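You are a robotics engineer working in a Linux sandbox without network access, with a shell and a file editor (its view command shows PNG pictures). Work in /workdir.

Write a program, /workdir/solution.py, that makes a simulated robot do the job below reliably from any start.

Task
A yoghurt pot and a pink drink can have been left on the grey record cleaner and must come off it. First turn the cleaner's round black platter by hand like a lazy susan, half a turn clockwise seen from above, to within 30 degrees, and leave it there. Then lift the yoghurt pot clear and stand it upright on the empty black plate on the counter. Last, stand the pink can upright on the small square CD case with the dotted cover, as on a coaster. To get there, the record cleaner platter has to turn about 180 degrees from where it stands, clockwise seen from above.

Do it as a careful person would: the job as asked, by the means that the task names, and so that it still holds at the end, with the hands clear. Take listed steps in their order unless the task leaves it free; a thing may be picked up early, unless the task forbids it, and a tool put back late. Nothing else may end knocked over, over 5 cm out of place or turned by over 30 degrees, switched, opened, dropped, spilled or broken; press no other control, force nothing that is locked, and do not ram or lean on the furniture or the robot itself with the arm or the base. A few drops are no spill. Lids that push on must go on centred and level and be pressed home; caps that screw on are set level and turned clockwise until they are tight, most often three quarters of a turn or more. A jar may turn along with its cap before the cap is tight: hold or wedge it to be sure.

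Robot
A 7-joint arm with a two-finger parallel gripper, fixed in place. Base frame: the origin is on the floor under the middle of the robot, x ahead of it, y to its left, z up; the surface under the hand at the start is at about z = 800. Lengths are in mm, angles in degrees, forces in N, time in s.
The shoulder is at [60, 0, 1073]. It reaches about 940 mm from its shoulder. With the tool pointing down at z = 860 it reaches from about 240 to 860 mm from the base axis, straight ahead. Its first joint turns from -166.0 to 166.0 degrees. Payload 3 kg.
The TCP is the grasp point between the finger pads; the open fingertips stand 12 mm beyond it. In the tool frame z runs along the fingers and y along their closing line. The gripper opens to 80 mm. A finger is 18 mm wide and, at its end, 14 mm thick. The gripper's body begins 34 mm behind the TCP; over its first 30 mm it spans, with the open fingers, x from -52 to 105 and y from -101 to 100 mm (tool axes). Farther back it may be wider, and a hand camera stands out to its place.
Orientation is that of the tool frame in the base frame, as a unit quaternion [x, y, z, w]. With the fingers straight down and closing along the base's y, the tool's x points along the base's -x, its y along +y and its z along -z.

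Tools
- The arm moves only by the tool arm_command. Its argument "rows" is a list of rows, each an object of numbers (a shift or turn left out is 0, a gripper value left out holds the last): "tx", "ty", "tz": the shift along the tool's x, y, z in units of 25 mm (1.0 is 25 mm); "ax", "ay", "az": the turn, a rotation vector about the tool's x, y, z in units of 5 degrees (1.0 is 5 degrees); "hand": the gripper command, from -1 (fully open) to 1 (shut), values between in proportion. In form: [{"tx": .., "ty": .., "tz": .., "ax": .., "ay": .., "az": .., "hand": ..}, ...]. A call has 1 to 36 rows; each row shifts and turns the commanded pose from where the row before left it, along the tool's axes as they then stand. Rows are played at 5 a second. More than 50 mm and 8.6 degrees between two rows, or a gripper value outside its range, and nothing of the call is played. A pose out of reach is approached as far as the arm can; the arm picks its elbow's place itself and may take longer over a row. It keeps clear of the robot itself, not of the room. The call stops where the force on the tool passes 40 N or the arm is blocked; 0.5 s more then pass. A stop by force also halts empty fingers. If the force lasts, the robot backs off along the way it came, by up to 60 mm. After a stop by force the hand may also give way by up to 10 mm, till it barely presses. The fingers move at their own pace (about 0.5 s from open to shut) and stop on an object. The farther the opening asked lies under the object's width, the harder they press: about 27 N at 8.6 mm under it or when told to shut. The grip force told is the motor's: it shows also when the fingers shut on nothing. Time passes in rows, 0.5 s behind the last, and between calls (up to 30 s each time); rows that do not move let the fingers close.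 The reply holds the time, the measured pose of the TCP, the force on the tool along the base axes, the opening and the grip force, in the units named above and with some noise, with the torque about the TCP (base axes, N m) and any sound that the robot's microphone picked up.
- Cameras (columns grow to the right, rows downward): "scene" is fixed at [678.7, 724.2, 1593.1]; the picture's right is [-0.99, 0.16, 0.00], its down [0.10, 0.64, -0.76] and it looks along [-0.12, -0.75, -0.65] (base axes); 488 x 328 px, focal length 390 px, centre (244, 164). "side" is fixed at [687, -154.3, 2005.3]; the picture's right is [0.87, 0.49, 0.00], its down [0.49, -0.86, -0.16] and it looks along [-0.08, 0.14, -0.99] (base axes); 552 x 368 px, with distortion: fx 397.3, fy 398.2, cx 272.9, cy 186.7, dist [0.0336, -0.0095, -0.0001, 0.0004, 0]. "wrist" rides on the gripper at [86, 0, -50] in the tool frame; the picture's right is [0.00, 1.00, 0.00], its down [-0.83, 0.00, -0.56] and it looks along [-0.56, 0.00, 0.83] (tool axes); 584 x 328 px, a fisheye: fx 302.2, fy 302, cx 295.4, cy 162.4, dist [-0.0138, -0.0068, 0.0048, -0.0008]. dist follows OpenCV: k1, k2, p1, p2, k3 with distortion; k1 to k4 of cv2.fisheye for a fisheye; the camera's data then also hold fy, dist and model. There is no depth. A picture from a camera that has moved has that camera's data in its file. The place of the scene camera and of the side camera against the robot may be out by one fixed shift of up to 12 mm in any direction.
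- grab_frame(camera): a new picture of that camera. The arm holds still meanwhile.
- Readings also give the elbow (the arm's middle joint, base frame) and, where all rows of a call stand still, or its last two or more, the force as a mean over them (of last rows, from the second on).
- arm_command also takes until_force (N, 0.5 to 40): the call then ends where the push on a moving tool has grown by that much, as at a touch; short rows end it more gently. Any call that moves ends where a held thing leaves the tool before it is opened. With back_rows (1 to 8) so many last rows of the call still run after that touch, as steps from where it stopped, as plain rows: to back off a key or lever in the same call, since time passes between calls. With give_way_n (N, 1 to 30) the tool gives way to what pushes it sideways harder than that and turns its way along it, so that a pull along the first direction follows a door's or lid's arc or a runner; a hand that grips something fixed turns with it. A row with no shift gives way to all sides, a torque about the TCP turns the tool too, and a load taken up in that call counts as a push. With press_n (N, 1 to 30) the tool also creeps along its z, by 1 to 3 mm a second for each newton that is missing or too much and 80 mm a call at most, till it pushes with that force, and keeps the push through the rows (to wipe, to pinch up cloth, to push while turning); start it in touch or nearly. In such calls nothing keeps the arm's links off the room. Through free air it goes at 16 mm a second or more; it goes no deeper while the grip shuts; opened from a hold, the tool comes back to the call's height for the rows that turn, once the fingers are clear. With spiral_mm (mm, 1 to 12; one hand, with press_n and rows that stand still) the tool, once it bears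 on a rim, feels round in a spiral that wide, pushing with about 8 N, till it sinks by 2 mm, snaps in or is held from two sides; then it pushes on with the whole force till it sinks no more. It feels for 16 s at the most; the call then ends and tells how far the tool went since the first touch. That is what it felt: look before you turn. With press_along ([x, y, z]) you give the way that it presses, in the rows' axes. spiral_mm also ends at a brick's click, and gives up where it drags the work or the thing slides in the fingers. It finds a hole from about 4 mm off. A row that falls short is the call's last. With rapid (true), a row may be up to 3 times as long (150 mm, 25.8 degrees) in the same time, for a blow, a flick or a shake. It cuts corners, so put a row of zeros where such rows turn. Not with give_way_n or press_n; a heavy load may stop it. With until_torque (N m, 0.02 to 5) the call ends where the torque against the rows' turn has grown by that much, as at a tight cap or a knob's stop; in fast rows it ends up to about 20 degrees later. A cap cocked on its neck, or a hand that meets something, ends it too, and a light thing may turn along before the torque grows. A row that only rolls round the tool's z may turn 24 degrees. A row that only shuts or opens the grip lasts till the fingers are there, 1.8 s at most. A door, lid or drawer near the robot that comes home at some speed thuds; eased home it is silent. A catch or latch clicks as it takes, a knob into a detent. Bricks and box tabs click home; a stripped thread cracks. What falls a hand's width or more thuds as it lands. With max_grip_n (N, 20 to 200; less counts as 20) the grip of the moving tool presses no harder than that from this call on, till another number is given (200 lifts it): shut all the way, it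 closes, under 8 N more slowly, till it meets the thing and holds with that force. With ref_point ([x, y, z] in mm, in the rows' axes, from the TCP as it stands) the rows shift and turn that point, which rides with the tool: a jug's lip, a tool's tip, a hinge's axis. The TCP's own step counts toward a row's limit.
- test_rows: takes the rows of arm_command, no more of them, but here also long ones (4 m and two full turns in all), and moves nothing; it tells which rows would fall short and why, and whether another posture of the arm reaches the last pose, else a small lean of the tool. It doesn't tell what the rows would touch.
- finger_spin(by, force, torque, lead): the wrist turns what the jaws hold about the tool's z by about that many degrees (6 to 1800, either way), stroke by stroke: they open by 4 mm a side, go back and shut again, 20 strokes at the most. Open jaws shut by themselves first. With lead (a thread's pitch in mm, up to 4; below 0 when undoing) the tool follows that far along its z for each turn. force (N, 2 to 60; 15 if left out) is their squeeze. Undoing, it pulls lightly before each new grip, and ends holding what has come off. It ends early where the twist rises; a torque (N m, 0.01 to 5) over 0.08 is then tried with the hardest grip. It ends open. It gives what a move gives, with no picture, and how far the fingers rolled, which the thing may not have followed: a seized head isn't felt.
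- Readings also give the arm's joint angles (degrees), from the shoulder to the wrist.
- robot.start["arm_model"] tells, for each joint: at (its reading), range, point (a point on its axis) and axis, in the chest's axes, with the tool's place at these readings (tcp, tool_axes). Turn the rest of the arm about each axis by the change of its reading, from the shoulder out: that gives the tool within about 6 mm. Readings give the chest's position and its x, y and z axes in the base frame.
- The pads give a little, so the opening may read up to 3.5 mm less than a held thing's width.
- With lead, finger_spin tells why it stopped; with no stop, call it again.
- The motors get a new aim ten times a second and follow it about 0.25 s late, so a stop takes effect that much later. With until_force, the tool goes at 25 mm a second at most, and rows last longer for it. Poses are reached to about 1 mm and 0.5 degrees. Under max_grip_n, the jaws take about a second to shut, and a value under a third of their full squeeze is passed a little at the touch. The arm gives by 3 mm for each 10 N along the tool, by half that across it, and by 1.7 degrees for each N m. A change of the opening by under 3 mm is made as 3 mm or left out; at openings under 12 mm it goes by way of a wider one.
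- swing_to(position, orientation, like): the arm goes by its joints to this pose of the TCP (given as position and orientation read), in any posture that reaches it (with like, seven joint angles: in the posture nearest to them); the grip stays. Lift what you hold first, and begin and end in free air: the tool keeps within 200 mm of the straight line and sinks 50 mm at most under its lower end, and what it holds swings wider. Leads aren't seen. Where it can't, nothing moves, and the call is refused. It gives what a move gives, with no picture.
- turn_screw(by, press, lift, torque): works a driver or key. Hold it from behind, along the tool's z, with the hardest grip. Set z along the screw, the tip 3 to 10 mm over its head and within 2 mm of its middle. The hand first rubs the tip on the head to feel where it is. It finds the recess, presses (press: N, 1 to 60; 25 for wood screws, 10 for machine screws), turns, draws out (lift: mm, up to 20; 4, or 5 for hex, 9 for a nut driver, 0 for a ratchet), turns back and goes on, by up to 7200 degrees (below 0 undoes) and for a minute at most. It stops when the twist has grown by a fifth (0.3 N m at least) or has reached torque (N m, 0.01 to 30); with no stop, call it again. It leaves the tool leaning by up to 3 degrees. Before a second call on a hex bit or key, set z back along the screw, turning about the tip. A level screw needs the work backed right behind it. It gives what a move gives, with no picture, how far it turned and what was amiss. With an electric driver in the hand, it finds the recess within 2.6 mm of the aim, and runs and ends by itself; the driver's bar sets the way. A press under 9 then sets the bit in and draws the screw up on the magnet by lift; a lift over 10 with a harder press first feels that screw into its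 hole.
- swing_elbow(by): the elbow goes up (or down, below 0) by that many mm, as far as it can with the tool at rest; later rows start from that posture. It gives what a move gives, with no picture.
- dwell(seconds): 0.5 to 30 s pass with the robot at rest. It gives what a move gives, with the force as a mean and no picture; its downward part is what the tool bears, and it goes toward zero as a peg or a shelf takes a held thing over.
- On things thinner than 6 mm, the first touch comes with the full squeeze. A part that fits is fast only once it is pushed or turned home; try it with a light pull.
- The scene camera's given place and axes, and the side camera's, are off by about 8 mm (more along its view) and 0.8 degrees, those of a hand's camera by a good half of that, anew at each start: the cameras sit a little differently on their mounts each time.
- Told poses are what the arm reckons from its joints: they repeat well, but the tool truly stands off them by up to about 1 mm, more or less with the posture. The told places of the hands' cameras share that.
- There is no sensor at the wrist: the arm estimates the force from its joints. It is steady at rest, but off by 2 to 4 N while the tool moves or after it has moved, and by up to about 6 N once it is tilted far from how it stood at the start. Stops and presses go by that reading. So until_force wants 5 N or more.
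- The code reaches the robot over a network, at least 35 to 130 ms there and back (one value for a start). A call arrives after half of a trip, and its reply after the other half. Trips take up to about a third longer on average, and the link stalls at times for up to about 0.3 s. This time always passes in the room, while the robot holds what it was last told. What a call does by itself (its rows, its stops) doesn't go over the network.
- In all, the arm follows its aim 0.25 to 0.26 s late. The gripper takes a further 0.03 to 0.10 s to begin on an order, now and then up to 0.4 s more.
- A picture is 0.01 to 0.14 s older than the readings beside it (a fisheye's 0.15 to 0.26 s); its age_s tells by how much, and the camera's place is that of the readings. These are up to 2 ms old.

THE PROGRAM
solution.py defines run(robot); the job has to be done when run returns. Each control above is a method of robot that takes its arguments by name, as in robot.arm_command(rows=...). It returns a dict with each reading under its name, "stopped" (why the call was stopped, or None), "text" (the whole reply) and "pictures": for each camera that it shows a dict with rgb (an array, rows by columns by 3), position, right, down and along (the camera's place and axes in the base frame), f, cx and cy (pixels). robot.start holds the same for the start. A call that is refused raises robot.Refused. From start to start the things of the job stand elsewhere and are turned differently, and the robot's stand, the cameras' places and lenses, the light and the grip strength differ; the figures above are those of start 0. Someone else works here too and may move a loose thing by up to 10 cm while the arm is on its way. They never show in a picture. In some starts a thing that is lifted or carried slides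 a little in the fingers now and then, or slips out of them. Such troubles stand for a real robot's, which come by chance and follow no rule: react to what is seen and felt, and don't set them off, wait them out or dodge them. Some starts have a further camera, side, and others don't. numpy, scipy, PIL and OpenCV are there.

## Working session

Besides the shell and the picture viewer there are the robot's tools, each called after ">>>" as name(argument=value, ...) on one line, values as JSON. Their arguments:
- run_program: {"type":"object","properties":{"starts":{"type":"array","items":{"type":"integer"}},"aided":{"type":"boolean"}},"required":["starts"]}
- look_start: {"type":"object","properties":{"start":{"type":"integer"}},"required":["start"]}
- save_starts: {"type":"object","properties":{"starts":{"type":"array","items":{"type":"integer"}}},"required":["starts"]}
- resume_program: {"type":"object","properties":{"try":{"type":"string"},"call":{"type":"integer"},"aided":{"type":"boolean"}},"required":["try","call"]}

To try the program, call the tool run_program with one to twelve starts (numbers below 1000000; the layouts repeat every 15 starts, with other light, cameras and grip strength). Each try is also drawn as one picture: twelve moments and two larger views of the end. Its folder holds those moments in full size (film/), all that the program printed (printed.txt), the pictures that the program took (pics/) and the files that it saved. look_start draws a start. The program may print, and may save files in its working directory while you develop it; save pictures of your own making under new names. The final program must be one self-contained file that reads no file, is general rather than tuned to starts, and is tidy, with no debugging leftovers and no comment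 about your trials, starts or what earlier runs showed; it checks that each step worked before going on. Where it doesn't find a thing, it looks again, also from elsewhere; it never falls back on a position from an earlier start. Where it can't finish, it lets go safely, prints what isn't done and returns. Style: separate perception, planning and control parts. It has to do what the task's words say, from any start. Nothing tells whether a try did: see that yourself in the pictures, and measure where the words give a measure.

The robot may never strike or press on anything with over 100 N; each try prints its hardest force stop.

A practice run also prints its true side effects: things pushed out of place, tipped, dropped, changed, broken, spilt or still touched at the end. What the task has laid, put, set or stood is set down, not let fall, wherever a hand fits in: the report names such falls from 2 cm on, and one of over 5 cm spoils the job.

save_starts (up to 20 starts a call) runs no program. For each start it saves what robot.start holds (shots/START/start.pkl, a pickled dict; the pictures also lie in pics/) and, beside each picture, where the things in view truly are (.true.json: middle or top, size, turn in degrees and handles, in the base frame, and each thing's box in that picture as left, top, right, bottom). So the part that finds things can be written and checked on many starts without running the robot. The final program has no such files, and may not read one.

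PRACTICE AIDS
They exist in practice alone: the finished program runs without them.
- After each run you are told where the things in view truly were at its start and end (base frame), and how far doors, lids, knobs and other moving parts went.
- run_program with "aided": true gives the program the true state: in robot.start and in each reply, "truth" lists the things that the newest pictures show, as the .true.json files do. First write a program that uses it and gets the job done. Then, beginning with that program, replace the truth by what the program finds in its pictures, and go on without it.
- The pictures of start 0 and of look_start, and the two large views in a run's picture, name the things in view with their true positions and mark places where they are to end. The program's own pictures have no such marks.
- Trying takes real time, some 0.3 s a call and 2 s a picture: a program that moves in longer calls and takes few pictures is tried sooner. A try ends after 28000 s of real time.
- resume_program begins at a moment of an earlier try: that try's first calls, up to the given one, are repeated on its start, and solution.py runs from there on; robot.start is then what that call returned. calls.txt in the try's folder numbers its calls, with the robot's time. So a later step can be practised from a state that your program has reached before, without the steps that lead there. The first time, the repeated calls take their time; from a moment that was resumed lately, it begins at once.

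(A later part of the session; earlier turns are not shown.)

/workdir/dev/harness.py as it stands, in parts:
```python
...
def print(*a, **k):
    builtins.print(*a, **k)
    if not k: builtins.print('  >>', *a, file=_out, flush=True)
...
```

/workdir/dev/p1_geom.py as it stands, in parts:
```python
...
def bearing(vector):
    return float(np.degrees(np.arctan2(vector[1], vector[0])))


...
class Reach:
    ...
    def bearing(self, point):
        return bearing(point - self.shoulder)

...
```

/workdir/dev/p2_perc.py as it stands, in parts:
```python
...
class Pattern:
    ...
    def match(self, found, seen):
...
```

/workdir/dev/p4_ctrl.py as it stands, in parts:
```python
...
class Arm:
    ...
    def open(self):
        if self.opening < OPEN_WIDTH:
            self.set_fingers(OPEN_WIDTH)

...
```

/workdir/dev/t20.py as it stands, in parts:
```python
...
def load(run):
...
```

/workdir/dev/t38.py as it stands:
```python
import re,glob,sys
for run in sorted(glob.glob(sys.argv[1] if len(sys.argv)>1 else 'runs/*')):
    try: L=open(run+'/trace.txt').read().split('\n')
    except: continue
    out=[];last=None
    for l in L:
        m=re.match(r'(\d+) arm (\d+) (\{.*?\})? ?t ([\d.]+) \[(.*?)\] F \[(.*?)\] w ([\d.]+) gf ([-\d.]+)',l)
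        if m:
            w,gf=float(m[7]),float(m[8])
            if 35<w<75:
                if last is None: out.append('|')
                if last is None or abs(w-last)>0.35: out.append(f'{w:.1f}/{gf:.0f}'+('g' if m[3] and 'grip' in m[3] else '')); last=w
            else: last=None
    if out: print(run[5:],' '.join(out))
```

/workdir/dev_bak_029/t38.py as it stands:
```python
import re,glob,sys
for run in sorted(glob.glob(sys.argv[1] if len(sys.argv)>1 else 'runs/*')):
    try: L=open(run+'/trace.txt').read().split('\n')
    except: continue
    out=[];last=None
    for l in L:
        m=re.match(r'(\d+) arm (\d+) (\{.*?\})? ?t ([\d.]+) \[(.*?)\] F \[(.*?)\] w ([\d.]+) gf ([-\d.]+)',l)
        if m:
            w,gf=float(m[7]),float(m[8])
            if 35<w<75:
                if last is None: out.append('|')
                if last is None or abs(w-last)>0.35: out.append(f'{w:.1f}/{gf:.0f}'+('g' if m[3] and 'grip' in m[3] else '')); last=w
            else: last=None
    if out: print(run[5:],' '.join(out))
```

```bash
cd /workdir && for L in $(grep -n ">> Setback" runs/030_start404/trace.txt | cut -d: -f1); do sed -n "$((L-14)),$((L+6))p" runs/030_start404/trace.txt | cut -c1-200; echo ...; done; echo =======; L=$(grep -n ">> Setback" runs/030_start500/trace.txt | head -1 | cut -d: -f1); sed -n "$((L-12)),$((L+14))p" runs/030_start500/trace.txt | cut -c1-260; python3 dev/t38.py 'runs/0[23][09]*'
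```

```text
16 look wrist
    sight_cleaner 1.50 [339.0, 748.0, 932.0] 45 err [0.8, 0.5]
    sight_pot -0.14 [332.0, 747.0, 932.0] 0 err [-70.7, -20.9]
    sight_pot 1.64 [402.0, 769.0, 932.0] 0 err [-0.5, 1.0]
    sight_can -0.47 [344.0, 749.0, 932.0] 0 err [18.0, 60.5]
    sight_can 1.94 [324.0, 691.0, 932.0] 0 err [-1.9, 1.5]
17 arm 4 {'max_grip_n': 20.0} t 49.9 [347.2, 640.6, 1201.2] F [0.2, 1.1, -0.4] w 0.0 gf 20.5 q [62, 31, 12, 57, -20, 93, -88]  
18 arm 28  t 56.2 [212.8, 746.4, 1146.7] F [0.3, 0.6, -0.8] w 0.0 gf 20.6 q [82, 36, -4, 59, 1, 76, 78]  
19 look wrist
    sight_pot 0.76 [392.0, 766.0, 932.0] 0 err [-10.7, -2.3]
    sight_pot 0.76 [392.0, 766.0, 932.0] 0 err [-10.7, -2.3]
    sight_pot 0.80 [418.0, 770.0, 910.0] 0 err [15.4, 1.9]
    sight_pot 1.01 [496.0, 780.0, 845.0] 0 err [92.8, 12.1]
    sight_pot 1.02 [543.0, 787.0, 805.0] 0 err [140.2, 19.0]
  >> Setback: the yoghurt pot has been moved.
20 arm 10  t 59.3 [256.2, 639.2, 1201.5] F [-0.4, 0.3, 0.9] w 0.0 gf 20.5 q [69, 29, 0, 58, 12, 100, 61]  
21 look wrist
    sight_cleaner 1.54 [337.0, 748.0, 932.0] 46 err [-0.8, 0.5]
    sight_pot -0.09 [325.0, 734.0, 932.0] 0 err [-77.9, -33.8]
    sight_pot 1.55 [406.0, 771.0, 932.0] 0 err [2.8, 2.5]
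    sight_can -0.39 [339.0, 762.0, 932.0] 0 err [13.2, 72.7]
...
20 arm 10  t 59.3 [256.2, 639.2, 1201.5] F [-0.4, 0.3, 0.9] w 0.0 gf 20.5 q [69, 29, 0, 58, 12, 100, 61]  
21 look wrist
    sight_cleaner 1.54 [337.0, 748.0, 932.0] 46 err [-0.8, 0.5]
    sight_pot -0.09 [325.0, 734.0, 932.0] 0 err [-77.9, -33.8]
    sight_pot 1.55 [406.0, 771.0, 932.0] 0 err [2.8, 2.5]
    sight_can -0.39 [339.0, 762.0, 932.0] 0 err [13.2, 72.7]
    sight_can 2.41 [327.0, 691.0, 932.0] 0 err [0.6, 1.9]
22 arm 10  t 63.3 [213.2, 746.6, 1146.0] F [-0.4, 1.3, -0.6] w 0.0 gf 20.4 q [81, 35, -3, 59, 0, 75, 78]  
23 look wrist
    sight_pot 0.78 [392.0, 766.0, 932.0] 0 err [-11.3, -1.7]
    sight_pot 0.78 [392.0, 766.0, 932.0] 0 err [-11.3, -1.7]
    sight_pot 0.92 [418.0, 769.0, 910.0] 0 err [14.5, 1.3]
    sight_pot 1.07 [495.0, 781.0, 845.0] 0 err [91.9, 12.7]
    sight_pot 1.00 [544.0, 788.0, 805.0] 0 err [140.5, 20.2]
  >> Setback: the yoghurt pot has been moved.
24 arm 10  t 66.4 [256.7, 640.6, 1201.5] F [-0.8, 0.1, 2.2] w 0.0 gf 20.6 q [68, 30, 1, 56, 12, 101, 61]  
25 look wrist
    sight_cleaner 1.55 [337.0, 748.0, 932.0] 45 err [-0.8, 0.2]
    sight_pot 0.02 [348.0, 743.0, 932.0] 0 err [-54.5, -25.1]
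    sight_pot 1.54 [406.0, 770.0, 932.0] 0 err [2.5, 2.2]
    sight_can -0.40 [339.0, 763.0, 932.0] 0 err [12.7, 73.9]
...
=======
    sight_case 1.25 [761.0, -430.0, 810.0] 167 err [0.7, -1.7]
60 arm 12  t 151.4 [758.1, -428.6, 930.9] F [1.2, -2.9, -7.5] w 65.0 gf 28.9 q [117, -55, -143, 82, -80, 16, -128]  
61 arm 16 {'until_force': 6.0} t 155.1 [759.6, -429.6, 908.7] F [0.4, -1.8, -7.2] w 65.0 gf 28.2 q [116, -59, -140, 80, -84, 17, -126] stopped in row 15: TOUCH 
62 arm 5 {'until_force': 6.0} t 156.3 [758.6, -428.5, 908.3] F [0.6, -2.0, -7.8] w 65.0 gf 28.9 q [116, -59, -140, 80, -86, 17, -125] stopped in row 4: TOUCH 
63 arm 4 {'max_grip_n': 20.0} t 157.9 [759.0, -429.5, 908.7] F [0.8, -1.7, -5.8] w 80.2 gf 0.1 q [116, -59, -140, 80, -86, 17, -125]  
64 arm 8  t 160.1 [725.6, -408.8, 946.8] F [0.2, -0.9, -5.3] w 80.2 gf 0.2 q [111, -49, -138, 92, -87, 16, -120]  
65 arm 12  t 163.2 [724.0, -407.8, 1081.5] F [1.2, -1.3, -4.7] w 80.2 gf 0.1 q [102, -44, -119, 89, -57, 40, -149]  
66 look wrist
      TRUE drink can [675.0, -376.0, 996.0] -> [760.0, -430.0, 868.0] tilt 0
    sight_can 1.15 [765.0, -428.0, 810.0] 0 err [5.3, 2.4]
    sight_case 0.62 [759.0, -429.0, 810.0] 168 err [-0.8, -1.3]
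67 arm 30  t 169.2 [751.0, 399.0, 1068.4] F [-0.6, -1.9, -3.5] w 80.2 gf 0.1 q [164, -72, -91, 79, -98, 74, -124]  
  >> Setback: the arm was stopped (it fell short).
68 swi 0 {'by': 200.0} t 170.1 [750.9, 398.9, 1068.4] F [-0.7, -1.8, -3.4] w 80.2 gf 0.1 q [164, -72, -91, 79, -98, 74, -124]  
69 arm 11  t 172.9 [571.1, 479.9, 1063.4] F [2.4, -0.1, -2.6] w 80.2 gf 0.0 q [160, -67, -86, 104, -97, 75, -111]  
70 look wrist
    sight_mark 2.31 [745.0, 377.0, 932.0] 100
    turn 170.0 -> 170.0 mark 100.0 true 169.2
71 swi 0 {'by': 200.0} t 174.4 [570.8, 480.0, 1063.5] F [1.0, -0.9, -3.1] w 80.2 gf 0.1 q [163, -41, -104, 105, -75, 53, -112]  
72 arm 20  t 179.2 [449.1, 33.7, 1079.2] F [0.4, 0.6, -3.7] w 80.2 gf 0.0 q [58, -70, -54, 162, -75, 56, -131]  
73 look wrist
    sight_pot 1.63 [395.0, 30.0, 806.0] 0 err [0.1, 0.1]
    sight_plate 1.28 [396.0, 29.0, 806.0] 0 err [1.0, -1.9]
74 swi 0 {'by': 200.0} t 181.2 [449.2, 33.7, 1078.9] F [0.6, -0.9, -3.6] w 80.2 gf 0.0 q [16, -44, -16, 168, -24, 22, -164]  
75 arm 8  t 183.4 [449.2, 33.8, 1150.3] F [1.5, -0.3, -4.0] w 80.2 gf 0.0 q [19, -50, -14, 161, -20, 35, -166]  
  >> Done; the platter has turned by 170 degrees.
029_start23 | 60.8/10g 59.8/20g 60.6/17 | 65.5/44g 65.0/42
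029_start27 | 60.6/10g | 65.3/42g
029_start312 | 61.2/10g | 65.5/27g 65.1/26
029_start401 | 60.8/14g | 65.5/44g
030_start314 | 60.8/13g | 65.5/39g 65.0/37
030_start404 | 61.1/14g | 65.4/26g
030_start500 | 61.2/13g 61.6/15 | 65.4/30g 65.0/29
030_start501 | 60.7/16g | 65.1/41g
030_start502 | 60.9/9g 60.3/14g | 65.7/23g
030_start503 | 60.9/13g | 65.6/32g
030_start504 | 61.2/13g | 65.5/32g
030_start505 | 61.0/13g | 65.7/30g
```

```bash
cd /workdir && grep -E "^[0-9]+ (arm|swi)" runs/030_start500/trace.txt | sed -E 's/ F \[[^]]*\]//; s/ gf [-0-9.]+//' | cut -c1-150; cat > dev/t39.py <<'E'
import re,glob,sys,numpy as np
for run in sorted(glob.glob(sys.argv[1] if len(sys.argv)>1 else 'runs/*')):
    try: L=open(run+'/trace.txt').read().split('\n')
    except: continue
    Q=[];sw=0
    for l in L:
        m=re.match(r'(\d+) (arm|swi) .* q \[(.*?)\]',l)
        if m: Q.append([int(x) for x in m[3].split(',')]); sw+=m[2]=='swi'
    if not Q: continue
    Q=np.array(Q); st=int(run.split('start')[1])
    print(run[5:].ljust(13),'L',str(st%15).ljust(2),'q1',Q[:,0].min(),Q[:,0].max(),'q2',Q[:,1].min(),Q[:,1].max(),'q3',Q[:,2].min(),Q[:,2].max(),'q5',Q[:,4].min(),Q[:,4].max(),'swings',sw, 'short' if 'fell short' in ''.join(L) else '')
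E
python3 dev/t39.py | tail -62
```

```text
1 arm 11  t 3.8 [363.0, 110.5, 1216.3] w 80.2 q [10, -35, 8, 128, 3, 98, -4]  
3 arm 15  t 7.5 [680.2, 141.3, 1208.3] w 80.2 q [12, 17, 4, 75, -8, 91, -65]  
5 arm 16  t 11.4 [671.3, 271.7, 1220.6] w 80.2 q [17, 15, 14, 80, -20, 78, -114]  
7 arm 18  t 15.8 [624.9, -182.1, 1180.0] w 80.2 q [-8, -11, -10, 127, -3, 30, -178]  
9 arm 17  t 19.9 [714.4, 224.1, 1203.3] w 80.2 q [12, 6, 8, 104, -2, 36, -179]  
11 arm 22  t 37.0 [773.4, 28.3, 1107.4] w 80.2 q [6, 31, -7, 70, 8, 80, -93]  
13 arm 11  t 39.9 [738.9, 176.7, 1202.0] w 80.2 q [22, 30, -5, 57, -11, 92, -91]  
15 arm 7  t 42.4 [738.7, 177.3, 1201.5] w 80.2 q [22, 31, -5, 56, -12, 93, -91]  
17 arm 4 {'max_grip_n': 20.0} t 48.4 [738.6, 177.3, 1201.2] w 0.4 q [22, 31, -5, 56, -12, 93, -92]  
18 arm 9  t 50.8 [787.1, 118.3, 1145.8] w 0.4 q [16, 41, -6, 48, -8, 92, -88]  
20 arm 12  t 54.5 [788.3, 118.8, 957.4] w 0.4 q [18, 41, -8, 75, -8, 65, -84]  
21 arm 10 {'until_force': 6.0} t 57.1 [788.0, 118.8, 945.8] w 0.4 q [17, 42, -8, 76, -8, 63, -84] stopped in row 10: TOUCH 
22 arm 36 {'press_n': 8.0} t 64.8 [700.0, 338.9, 945.8] w 0.4 q [38, 41, -17, 78, 25, 66, 69]  
23 arm 5 {'press_n': 8.0} t 66.4 [731.3, 354.0, 945.7] w 0.4 q [38, 47, -19, 69, 28, 66, 85]  
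24 arm 7  t 68.4 [731.4, 353.0, 965.9] w 0.4 q [37, 46, -19, 68, 27, 68, 86]  
25 arm 16  t 72.5 [680.4, 252.6, 1201.0] w 0.4 q [28, 31, -16, 56, 20, 102, 58]  
27 arm 15  t 77.0 [660.0, 202.1, 1180.2] w 0.4 q [29, 14, -12, 85, 3, 82, -2]  
29 arm 31  t 84.3 [667.0, 519.4, 1065.6] w 0.4 q [35, 33, 9, 82, -29, 38, -138]  
31 arm 4 {'max_grip_n': 20.0} t 86.2 [667.0, 519.4, 1065.6] w 80.2 q [35, 33, 9, 82, -29, 38, -138]  
32 arm 33  t 94.1 [714.7, 238.3, 1110.1] w 80.2 q [32, 27, -16, 76, 8, 78, 11]  
34 arm 6  t 96.0 [716.9, 237.6, 1039.9] w 80.2 q [34, 30, -18, 83, 9, 69, 10]  
36 arm 2  t 97.1 [717.3, 236.4, 1039.8] w 80.2 q [34, 30, -18, 83, 9, 69, 10]  
37 arm 11 {'until_force': 8.0} t 99.9 [717.5, 236.5, 984.5] w 80.2 q [33, 32, -17, 87, 10, 62, 9]  
38 arm 4 {'max_grip_n': 20.0} t 102.1 [717.4, 236.3, 985.4] w 61.2 q [33, 32, -17, 87, 10, 62, 9]  
39 arm 7  t 104.0 [716.7, 236.4, 1009.4] w 61.2 q [33, 31, -17, 86, 10, 65, 9]  
40 arm 22  t 109.2 [397.3, 29.1, 990.1] w 61.6 q [25, -33, -22, 162, -15, 51, 27]  
42 arm 11  t 112.2 [396.2, 29.2, 883.9] w 61.6 q [26, -15, -25, 167, -14, 27, 25]  
43 arm 16 {'until_force': 6.0} t 115.4 [397.1, 29.2, 864.1] w 61.6 q [28, -10, -26, 167, -12, 22, 23] stopped in row 13: TOUCH 
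44 arm 6 {'until_force': 6.0} t 116.5 [396.0, 29.8, 864.4] w 61.6 q [28, -10, -26, 167, -11, 22, 23] stopped in row 2: TOUCH 
45 arm 4 {'max_grip_n': 20.0} t 118.1 [396.0, 29.8, 864.4] w 80.2 q [28, -10, -26, 167, -11, 22, 23]  
46 arm 8  t 120.2 [396.6, 29.2, 919.5] w 80.2 q [25, -22, -23, 166, -14, 36, 25]  
47 arm 13  t 123.5 [291.9, 20.1, 1054.0] w 80.2 q [23, -66, -16, 169, -15, 76, 14]  
49 arm 32  t 131.1 [782.1, 180.2, 1138.1] w 80.2 q [141, -29, -121, 102, -54, 24, -144]  
51 arm 6  t 133.0 [784.0, 181.0, 1066.9] w 80.2 q [146, -33, -129, 103, -66, 18, -135]  
53 arm 2  t 134.1 [784.8, 182.0, 1067.0] w 80.2 q [146, -34, -129, 102, -66, 18, -135]  
54 arm 11 {'until_force': 8.0} t 136.9 [823.3, 192.4, 1027.9] w 80.2 q [150, -46, -128, 92, -78, 22, -131]  
55 arm 4 {'max_grip_n': 45.0} t 138.5 [823.5, 191.6, 1027.9] w 65.4 q [150, -46, -128, 92, -77, 22, -131]  
56 arm 7  t 140.5 [823.7, 191.9, 1052.9] w 65.4 q [148, -45, -125, 92, -75, 25, -134]  
57 swi 0 {'by': 200.0} t 141.8 [823.4, 192.4, 1053.8] w 65.4 q [161, -36, -144, 94, -55, 15, -142]  
58 arm 28  t 148.1 [674.5, -375.9, 1035.0] w 65.4 q [107, -28, -141, 109, -65, 9, -130]  
60 arm 12  t 151.4 [758.1, -428.6, 930.9] w 65.0 q [117, -55, -143, 82, -80, 16, -128]  
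61 arm 16 {'until_force': 6.0} t 155.1 [759.6, -429.6, 908.7] w 65.0 q [116, -59, -140, 80, -84, 17, -126] stopped in row 15: TOUCH 
62 arm 5 {'until_force': 6.0} t 156.3 [758.6, -428.5, 908.3] w 65.0 q [116, -59, -140, 80, -86, 17, -125] stopped in row 4: TOUCH 
63 arm 4 {'max_grip_n': 20.0} t 157.9 [759.0, -429.5, 908.7] w 80.2 q [116, -59, -140, 80, -86, 17, -125]  
64 arm 8  t 160.1 [725.6, -408.8, 946.8] w 80.2 q [111, -49, -138, 92, -87, 16, -120]  
65 arm 12  t 163.2 [724.0, -407.8, 1081.5] w 80.2 q [102, -44, -119, 89, -57, 40, -149]  
67 arm 30  t 169.2 [751.0, 399.0, 1068.4] w 80.2 q [164, -72, -91, 79, -98, 74, -124]  
68 swi 0 {'by': 200.0} t 170.1 [750.9, 398.9, 1068.4] w 80.2 q [164, -72, -91, 79, -98, 74, -124]  
69 arm 11  t 172.9 [571.1, 479.9, 1063.4] w 80.2 q [160, -67, -86, 104, -97, 75, -111]  
71 swi 0 {'by': 200.0} t 174.4 [570.8, 480.0, 1063.5] w 80.2 q [163, -41, -104, 105, -75, 53, -112]  
72 arm 20  t 179.2 [449.1, 33.7, 1079.2] w 80.2 q [58, -70, -54, 162, -75, 56, -131]  
74 swi 0 {'by': 200.0} t 181.2 [449.2, 33.7, 1078.9] w 80.2 q [16, -44, -16, 168, -24, 22, -164]  
75 arm 8  t 183.4 [449.2, 33.8, 1150.3] w 80.2 q [19, -50, -14, 161, -20, 35, -166]  
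013_start10   L 10 q1 21 76 q2 -54 54 q3 -11 26 q5 -30 18 swings 0 
013_start2    L 2  q1 26 82 q2 -26 60 q3 -11 25 q5 -29 14 swings 0 short
013_start3    L 3  q1 -59 90 q2 -36 56 q3 -32 74 q5 -123 25 swings 0 
013_start5    L 5  q1 -3 162 q2 -65 48 q3 -162 6 q5 -88 33 swings 2 
013_start7    L 7  q1 27 84 q2 -53 70 q3 -9 26 q5 -30 14 swings 0 
013_start8    L 8  q1 30 80 q2 -24 59 q3 -17 25 q5 -29 5 swings 0 short
014_start101  L 11 q1 18 98 q2 -64 54 q3 -34 5 q5 -17 37 swings 0 
014_start103  L 13 q1 15 106 q2 -70 59 q3 -61 -2 q5 -35 40 swings 1 
014_start105  L 0  q1 -96 72 q2 -56 57 q3 -47 60 q5 -130 46 swings 1 
014_start111  L 6  q1 22 92 q2 -64 58 q3 -30 12 q5 -21 27 swings 0 
014_start17   L 2  q1 18 87 q2 -54 50 q3 -28 4 q5 -18 30 swings 0 
014_start23   L 8  q1 21 98 q2 -24 54 q3 -27 3 q5 -16 34 swings 0 
014_start27   L 12 q1 -105 97 q2 -55 54 q3 -62 86 q5 -72 34 swings 2 
014_start29   L 14 q1 17 90 q2 -54 52 q3 -19 26 q5 -30 24 swings 0 
018_start200  L 5  q1 -2 162 q2 -67 48 q3 -149 5 q5 -87 33 swings 2 
018_start201  L 6  q1 23 82 q2 -44 59 q3 -16 23 q5 -23 21 swings 0 
018_start202  L 7  q1 27 94 q2 -53 69 q3 -23 6 q5 -19 26 swings 0 
018_start203  L 8  q1 13 104 q2 -49 56 q3 -38 10 q5 -19 43 swings 0 
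018_start204  L 9  q1 17 102 q2 -46 54 q3 -27 6 q5 -18 29 swings 0 
018_start205  L 10 q1 24 90 q2 -55 54 q3 -31 2 q5 -17 33 swings 0 
018_start206  L 11 q1 7 74 q2 -61 55 q3 -8 40 q5 -37 15 swings 0 
018_start207  L 12 q1 0 77 q2 -55 51 q3 -10 40 q5 -38 10 swings 0 
018_start208  L 13 q1 15 114 q2 -69 60 q3 -66 -1 q5 -32 53 swings 1 
018_start209  L 14 q1 16 102 q2 -56 55 q3 -33 3 q5 -17 34 swings 0 
018_start210  L 0  q1 11 163 q2 -60 56 q3 -140 -7 q5 -119 41 swings 1 
018_start211  L 1  q1 -22 57 q2 -49 47 q3 -54 4 q5 -50 38 swings 1 
019_start300  L 0  q1 -86 41 q2 -51 50 q3 -24 51 q5 -129 25 swings 0 
019_start302  L 2  q1 18 96 q2 -55 50 q3 -37 9 q5 -18 28 swings 0 
019_start305  L 5  q1 -33 53 q2 -64 49 q3 -40 32 q5 -28 28 swings 0 
019_start308  L 8  q1 20 95 q2 -50 54 q3 -34 8 q5 -18 34 swings 0 
019_start312  L 12 q1 11 108 q2 -57 58 q3 -45 14 q5 -20 47 swings 0 
019_start314  L 14 q1 17 114 q2 -59 57 q3 -44 10 q5 -23 33 swings 1 
021_start400  L 10 q1 16 90 q2 -53 55 q3 -25 33 q5 -46 34 swings 0 
021_start401  L 11 q1 13 110 q2 -61 55 q3 -67 29 q5 -38 46 swings 1 
021_start402  L 12 q1 12 103 q2 -54 54 q3 -26 20 q5 -31 30 swings 0 
021_start403  L 13 q1 15 99 q2 -64 60 q3 -37 37 q5 -44 30 swings 0 
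021_start404  L 14 q1 17 128 q2 -60 54 q3 -58 32 q5 -37 30 swings 1 
021_start405  L 0  q1 -42 38 q2 -53 50 q3 -10 48 q5 -56 19 swings 0 
026_start401  L 11 q1 -7 75 q2 -33 46 q3 -69 5 q5 -144 22 swings 1 
026_start402  L 12 q1 13 74 q2 -24 37 q3 -16 27 q5 -37 10 swings 0 
026_start403  L 13 q1 26 75 q2 -37 52 q3 -57 2 q5 -16 49 swings 0 
026_start404  L 14 q1 -157 63 q2 -56 68 q3 -31 164 q5 -67 87 swings 2 
026_start405  L 0  q1 -164 20 q2 -43 51 q3 -39 143 q5 -79 34 swings 18 
026_start406  L 1  q1 1 48 q2 -37 40 q3 -55 3 q5 -17 40 swings 0 
028_start404  L 14 q1 4 66 q2 -24 43 q3 -3 32 q5 -33 7 swings 0 
028_start405  L 0  q1 -68 19 q2 -30 31 q3 -40 25 q5 -27 16 swings 0 
028_start408  L 3  q1 -83 75 q2 -16 69 q3 -39 84 q5 -106 43 swings 1 
028_start409  L 4  q1 31 90 q2 -34 52 q3 -29 -1 q5 -18 25 swings 0 
029_start23   L 8  q1 21 98 q2 -49 54 q3 -28 9 q5 -26 30 swings 0 
029_start27   L 12 q1 15 96 q2 -54 54 q3 -29 8 q5 -26 34 swings 0 
029_start312  L 12 q1 14 109 q2 -58 58 q3 -45 15 q5 -32 47 swings 0 
029_start314  L 14 q1 57 109 q2 -20 58 q3 -44 -6 q5 -12 34 swings 0 
029_start401  L 11 q1 20 95 q2 -63 55 q3 -34 4 q5 -23 34 swings 0 
029_start404  L 14 q1 21 89 q2 -24 53 q3 -15 32 q5 -34 17 swings 0 
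030_start314  L 14 q1 16 109 q2 -58 58 q3 -41 6 q5 -24 34 swings 0 
030_start404  L 14 q1 16 86 q2 -54 53 q3 -12 32 q5 -33 16 swings 0 
030_start500  L 5  q1 -8 164 q2 -72 47 q3 -144 14 q5 -98 28 swings 4 short
030_start501  L 6  q1 24 91 q2 -64 59 q3 -25 22 q5 -36 23 swings 0 
030_start502  L 7  q1 28 94 q2 -53 70 q3 -15 24 q5 -37 16 swings 0 
030_start503  L 8  q1 20 99 q2 -50 55 q3 -38 7 q5 -23 36 swings 0 
030_start504  L 9  q1 16 104 q2 -49 53 q3 -32 11 q5 -27 29 swings 0 
030_start505  L 10 q1 16 88 q2 -53 54 q3 -14 33 q5 -41 14 swings 0 
```

View /workdir/runs/030_start500/film.png

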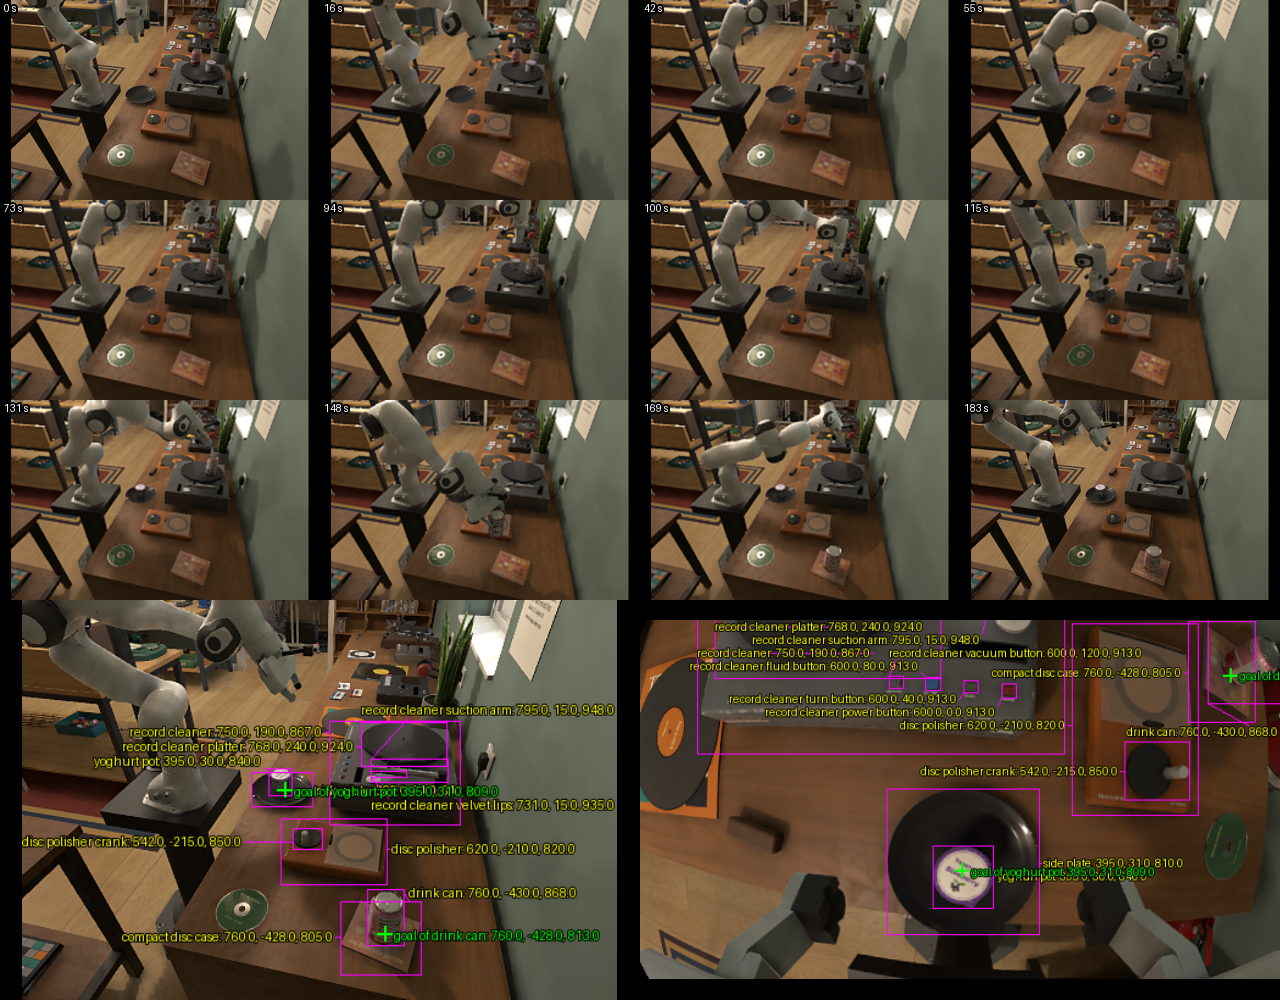

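```bash
cd /workdir && cat dev/mkprobe.sh; cat > dev/probe.py <<'E'
def run(robot):
    r = robot.start
    def show(tag, r): print(tag, r['time'], r['position'], np.round(r['joint angles']).tolist(), r['elbow'], r['stopped'], r['text'][:300].replace('\n', ' | '))
    show('start', r)
    q = r['joint angles']
    b = bearing(np.array(r['position']) - [60, 0, 0])
    like = [b, 20.0, 0.0, q[3], 0.0, q[5], -170.0]
    try:
        r = robot.swing_to(position=r['position'], orientation=r['orientation'], like=like)
        show('swung', r)
    except robot.Refused as e: print('refused', e)
E
bash dev/mkprobe.sh dev/probe.py; sed -n 45,52p runs/030_start500/calls.txt | cut -c1-150; python3 - <<'E'
import pickle
s=pickle.load(open('/workdir/runs/030_start500/log.pkl','rb'))[0]
print(s['arm_model'])
E
```

```text
cd /workdir; cat dev/p0_head.py dev/p1_geom.py dev/p2_perc.py dev/p3_plan.py dev/p4_ctrl.py dev/p5_job.py $1 > solution.py
45 118.1 s arm_command
46 120.2 s arm_command
47 123.5 s arm_command
48 123.6 s grab_frame
49 131.1 s arm_command
50 131.2 s grab_frame
51 133.0 s arm_command
52 133.1 s grab_frame
{'at': [-0.64, -33.76, -3.4, 129.95, -1.89, 83.77, -3.29], 'range': [[-164.0, 164.0], [-99.0, 99.0], [-164.0, 164.0], [6.0, 174.0], [-164.0, 164.0], [-33.0, 179.0], [-209.0, 119.0]], 'point': [[60.0, 0.0, 0.0], [60.0, 0.0, 0.0], [-115.6, 2.0, 262.7], [-47.2, -3.7, 308.5], [342.7, -28.6, 348.7], [342.7, -28.6, 348.7], [430.6, -33.6, 241.7]], 'axis': [[0.0, 0.0, 1.0], [0.0112, 0.9999, 0.0], [-0.5557, 0.0062, 0.8314], [0.0605, 0.9976, 0.0329], [0.9925, -0.0566, -0.1086], [0.0569, 0.9984, 0.0002], [0.0, 0.0002, -1.0]], 'slides': [False, False, False, False, False, False, False], 'tcp': [430.6, -33.6, 141.7], 'tool_axes': [[-1.0, -0.0005, 0.0], [-0.0005, 1.0, 0.0002], [0.0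, 0.0002, -1.0]]}
```

>>> resume_program(try="030_start500", call=49)

```text
start 500: the program ran to its end; ended at 136 s after 1 calls; force stops 0; side effects: none; picture: runs/031_start500/film.png
truly, at the start (base frame, mm): record cleaner platter middle [768.0, 240.0, 924.0], turned to -0.0 degrees (shut 0.0, open 360.0); yoghurt pot middle [819.0, 233.0, 966.0], turned 71.0 degrees; side plate middle [395.0, 31.0, 810.0], turned -100.0 degrees; drink can middle [721.0, 298.0, 989.0], turned -1.0 degrees; compact disc case middle [760.0, -428.0, 805.0], turned 167.0 degrees; record cleaner power button middle [600.0, 0.0, 913.0], slid to -0.0 (shut 0.0, open 2.0); record cleaner turn button middle [600.0, 40.0, 913.0], slid to -0.0 (shut 0.0, open 2.0); record cleaner fluid button middle [600.0, 80.0, 913.0], slid to -0.0 (shut 0.0, open 2.0); record cleaner vacuum button middle [600.0, 120.0, 913.0], slid to -0.0 (shut 0.0, open 2.0); record cleaner velvet lips middle [731.0, 15.0, 935.0], slid to -0.0 (shut 0.0, open 4.0); disc polisher crank middle [542.0, -215.0, 850.0], turned to 0.0 degrees (shut 0.0, open 360.0)
truly, at the end (base frame, mm): record cleaner platter middle [768.0, 240.0, 924.0], turned to 169.6 degrees (shut 0.0, open 360.0); yoghurt pot middle [395.0, 30.0, 840.0], turned -114.0 degrees; side plate middle [395.0, 31.0, 810.0], turned -100.0 degrees; drink can middle [825.0, 191.0, 989.0], turned -170.0 degrees; compact disc case middle [760.0, -428.0, 805.0], turned 167.0 degrees; record cleaner suction arm middle [795.0, 15.0, 948.0], turned to 0.0 degrees (shut 0.0, open 50.0); record cleaner velvet lips middle [731.0, 15.0, 935.0], slid to -0.0 (shut 0.0, open 4.0); record cleaner middle [750.0, 190.0, 867.0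], turned -90.0 degrees; record cleaner plug middle [1019.0, 140.0, 940.0], turned -90.0 degrees; record cleaner cord middle [987.0, 155.0, 836.0]
truly, parts that move: record cleaner platter turns from 0 (shut) to 360 (open) degrees: -0 at the start, -0.3 to 171.1 on the way, 169.6 at the end; record cleaner power button slides from 0 (shut) to 2 (open) mm: -0 at the start, -0 to -0 on the way, -0 at the end; record cleaner turn button slides from 0 (shut) to 2 (open) mm: -0 at the start, -0 to -0 on the way, -0 at the end; record cleaner fluid button slides from 0 (shut) to 2 (open) mm: -0 at the start, -0 to -0 on the way, -0 at the end; record cleaner vacuum button slides from 0 (shut) to 2 (open) mm: -0 at the start, -0 to -0 on the way, -0 at the end; record cleaner velvet lips slides from 0 (shut) to 4 (open) mm: -0 at the start, -0 to -0 on the way, -0 at the end; disc polisher crank turns from 0 (shut) to 360 (open) degrees: 0 at the start, 0 to 0 on the way, 0 at the end; record cleaner suction arm turns from 0 (shut) to 50 (open) degrees: 0 at the start, 0 to 0 on the way, 0 at the end
start 131.1 [782.3, 180.4, 1138.1] [141.0, -29.0, -121.0, 102.0, -54.0, 24.0, -144.0] [252.0, -66.0, 1328.8] None time: 131.1 | position: [782.3, 180.4, 1138.1] | orientation: [0.917, 0.111, 0.38, -0.046] | force: [0.9, -1.9, -4.3] | mean force: [0.88, -1.59, -4.31] | wrist_torque: [0.15, -0.11, -0.1] | grip_width: 80.2 | grip_force: 0.2 | joint angles: [140.7, -29.1, -120.7, 101.6, -54.5, 23.5, -144.2] | elbow: [252.0, -66.0, 1
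swung 135.7 [782.2, 180.4, 1138.0] [11.0, 16.0, 3.0, 106.0, -3.0, 13.0, -178.0] [222.0, 36.0, 1354.0] None time: 135.7 | position: [782.2, 180.4, 1138.0] | orientation: [0.917, 0.111, 0.38, -0.047] | force: [2.0, 0.6, -4.9] | wrist_torque: [-0.02, -0.14, -0.22] | grip_width: 80.2 | grip_force: 0.1 | joint angles: [10.9, 15.9, 3.2, 105.9, -2.8, 13.3, -177.7] | elbow: [222.0, 36.0, 1354.0] | chest position: [0.0, -0.2, 1073
```

```bash
cd /workdir && ls runs/030_start404/pics | head -30; python3 - <<'E'
import pickle,cv2,numpy as np
L=pickle.load(open('/workdir/runs/030_start404/log.pkl','rb'))
ims=[r['pictures']['wrist']['rgb'] for r in L if r.get('call') in (19,27)]
im=np.vstack([cv2.resize(np.asarray(i),None,fx=1.7,fy=1.7) for i in ims])
cv2.imwrite('/workdir/v.png',im[...,::-1])
E
sed -n '/^26 arm/,/^30 /p' runs/030_start404/trace.txt | cut -c1-160
```

```text
000_scene.json
000_scene.png
000_side.json
000_side.png
000_wrist.json
000_wrist.png
003_wrist.json
003_wrist.png
005_wrist.json
005_wrist.png
008_wrist.json
008_wrist.png
010_wrist.json
010_wrist.png
013_wrist.json
013_wrist.png
016_wrist.json
016_wrist.png
018_wrist.json
018_wrist.png
021_wrist.json
021_wrist.png
025_wrist.json
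025_wrist.png
027_wrist.json
027_wrist.png
030_wrist.json
030_wrist.png
032_wrist.json
032_wrist.png
26 arm 10  t 70.5 [213.0, 747.0, 1146.0] F [-1.0, 0.7, -0.3] w 0.0 gf 20.5 q [82, 36, -6, 59, 2, 76, 78]  
27 look wrist
    sight_pot 0.80 [392.0, 766.0, 932.0] 0 err [-11.3, -2.0]
    sight_pot 0.80 [392.0, 766.0, 932.0] 0 err [-11.3, -2.0]
    sight_pot 0.79 [418.0, 770.0, 910.0] 0 err [15.4, 1.9]
    sight_pot 0.97 [496.0, 780.0, 845.0] 0 err [93.1, 12.1]
    sight_pot 0.87 [544.0, 785.0, 805.0] 0 err [141.1, 17.2]
    sight_can 2.27 [330.0, 689.0, 932.0] 0 err [4.1, -0.1]
28 arm 12  t 74.1 [213.4, 746.2, 958.5] F [-0.3, -0.1, 1.2] w 0.0 gf 20.1 q [82, 40, -4, 80, 1, 51, 79]  
29 arm 11 {'until_force': 6.0} t 76.8 [213.6, 747.1, 946.7] F [0.6, 0.7, 1.0] w 0.0 gf 20.2 q [81, 41, -4, 80, 2, 50, 78] stopped in row 10: TOUCH 
30 arm 11 {'press_n': 8.0} t 79.7 [221.4, 790.2, 946.5] F [-0.1, 1.2, 6.4] w 0.0 gf 20.2 q [83, 52, -7, 61, 4, 58, 97]  
```

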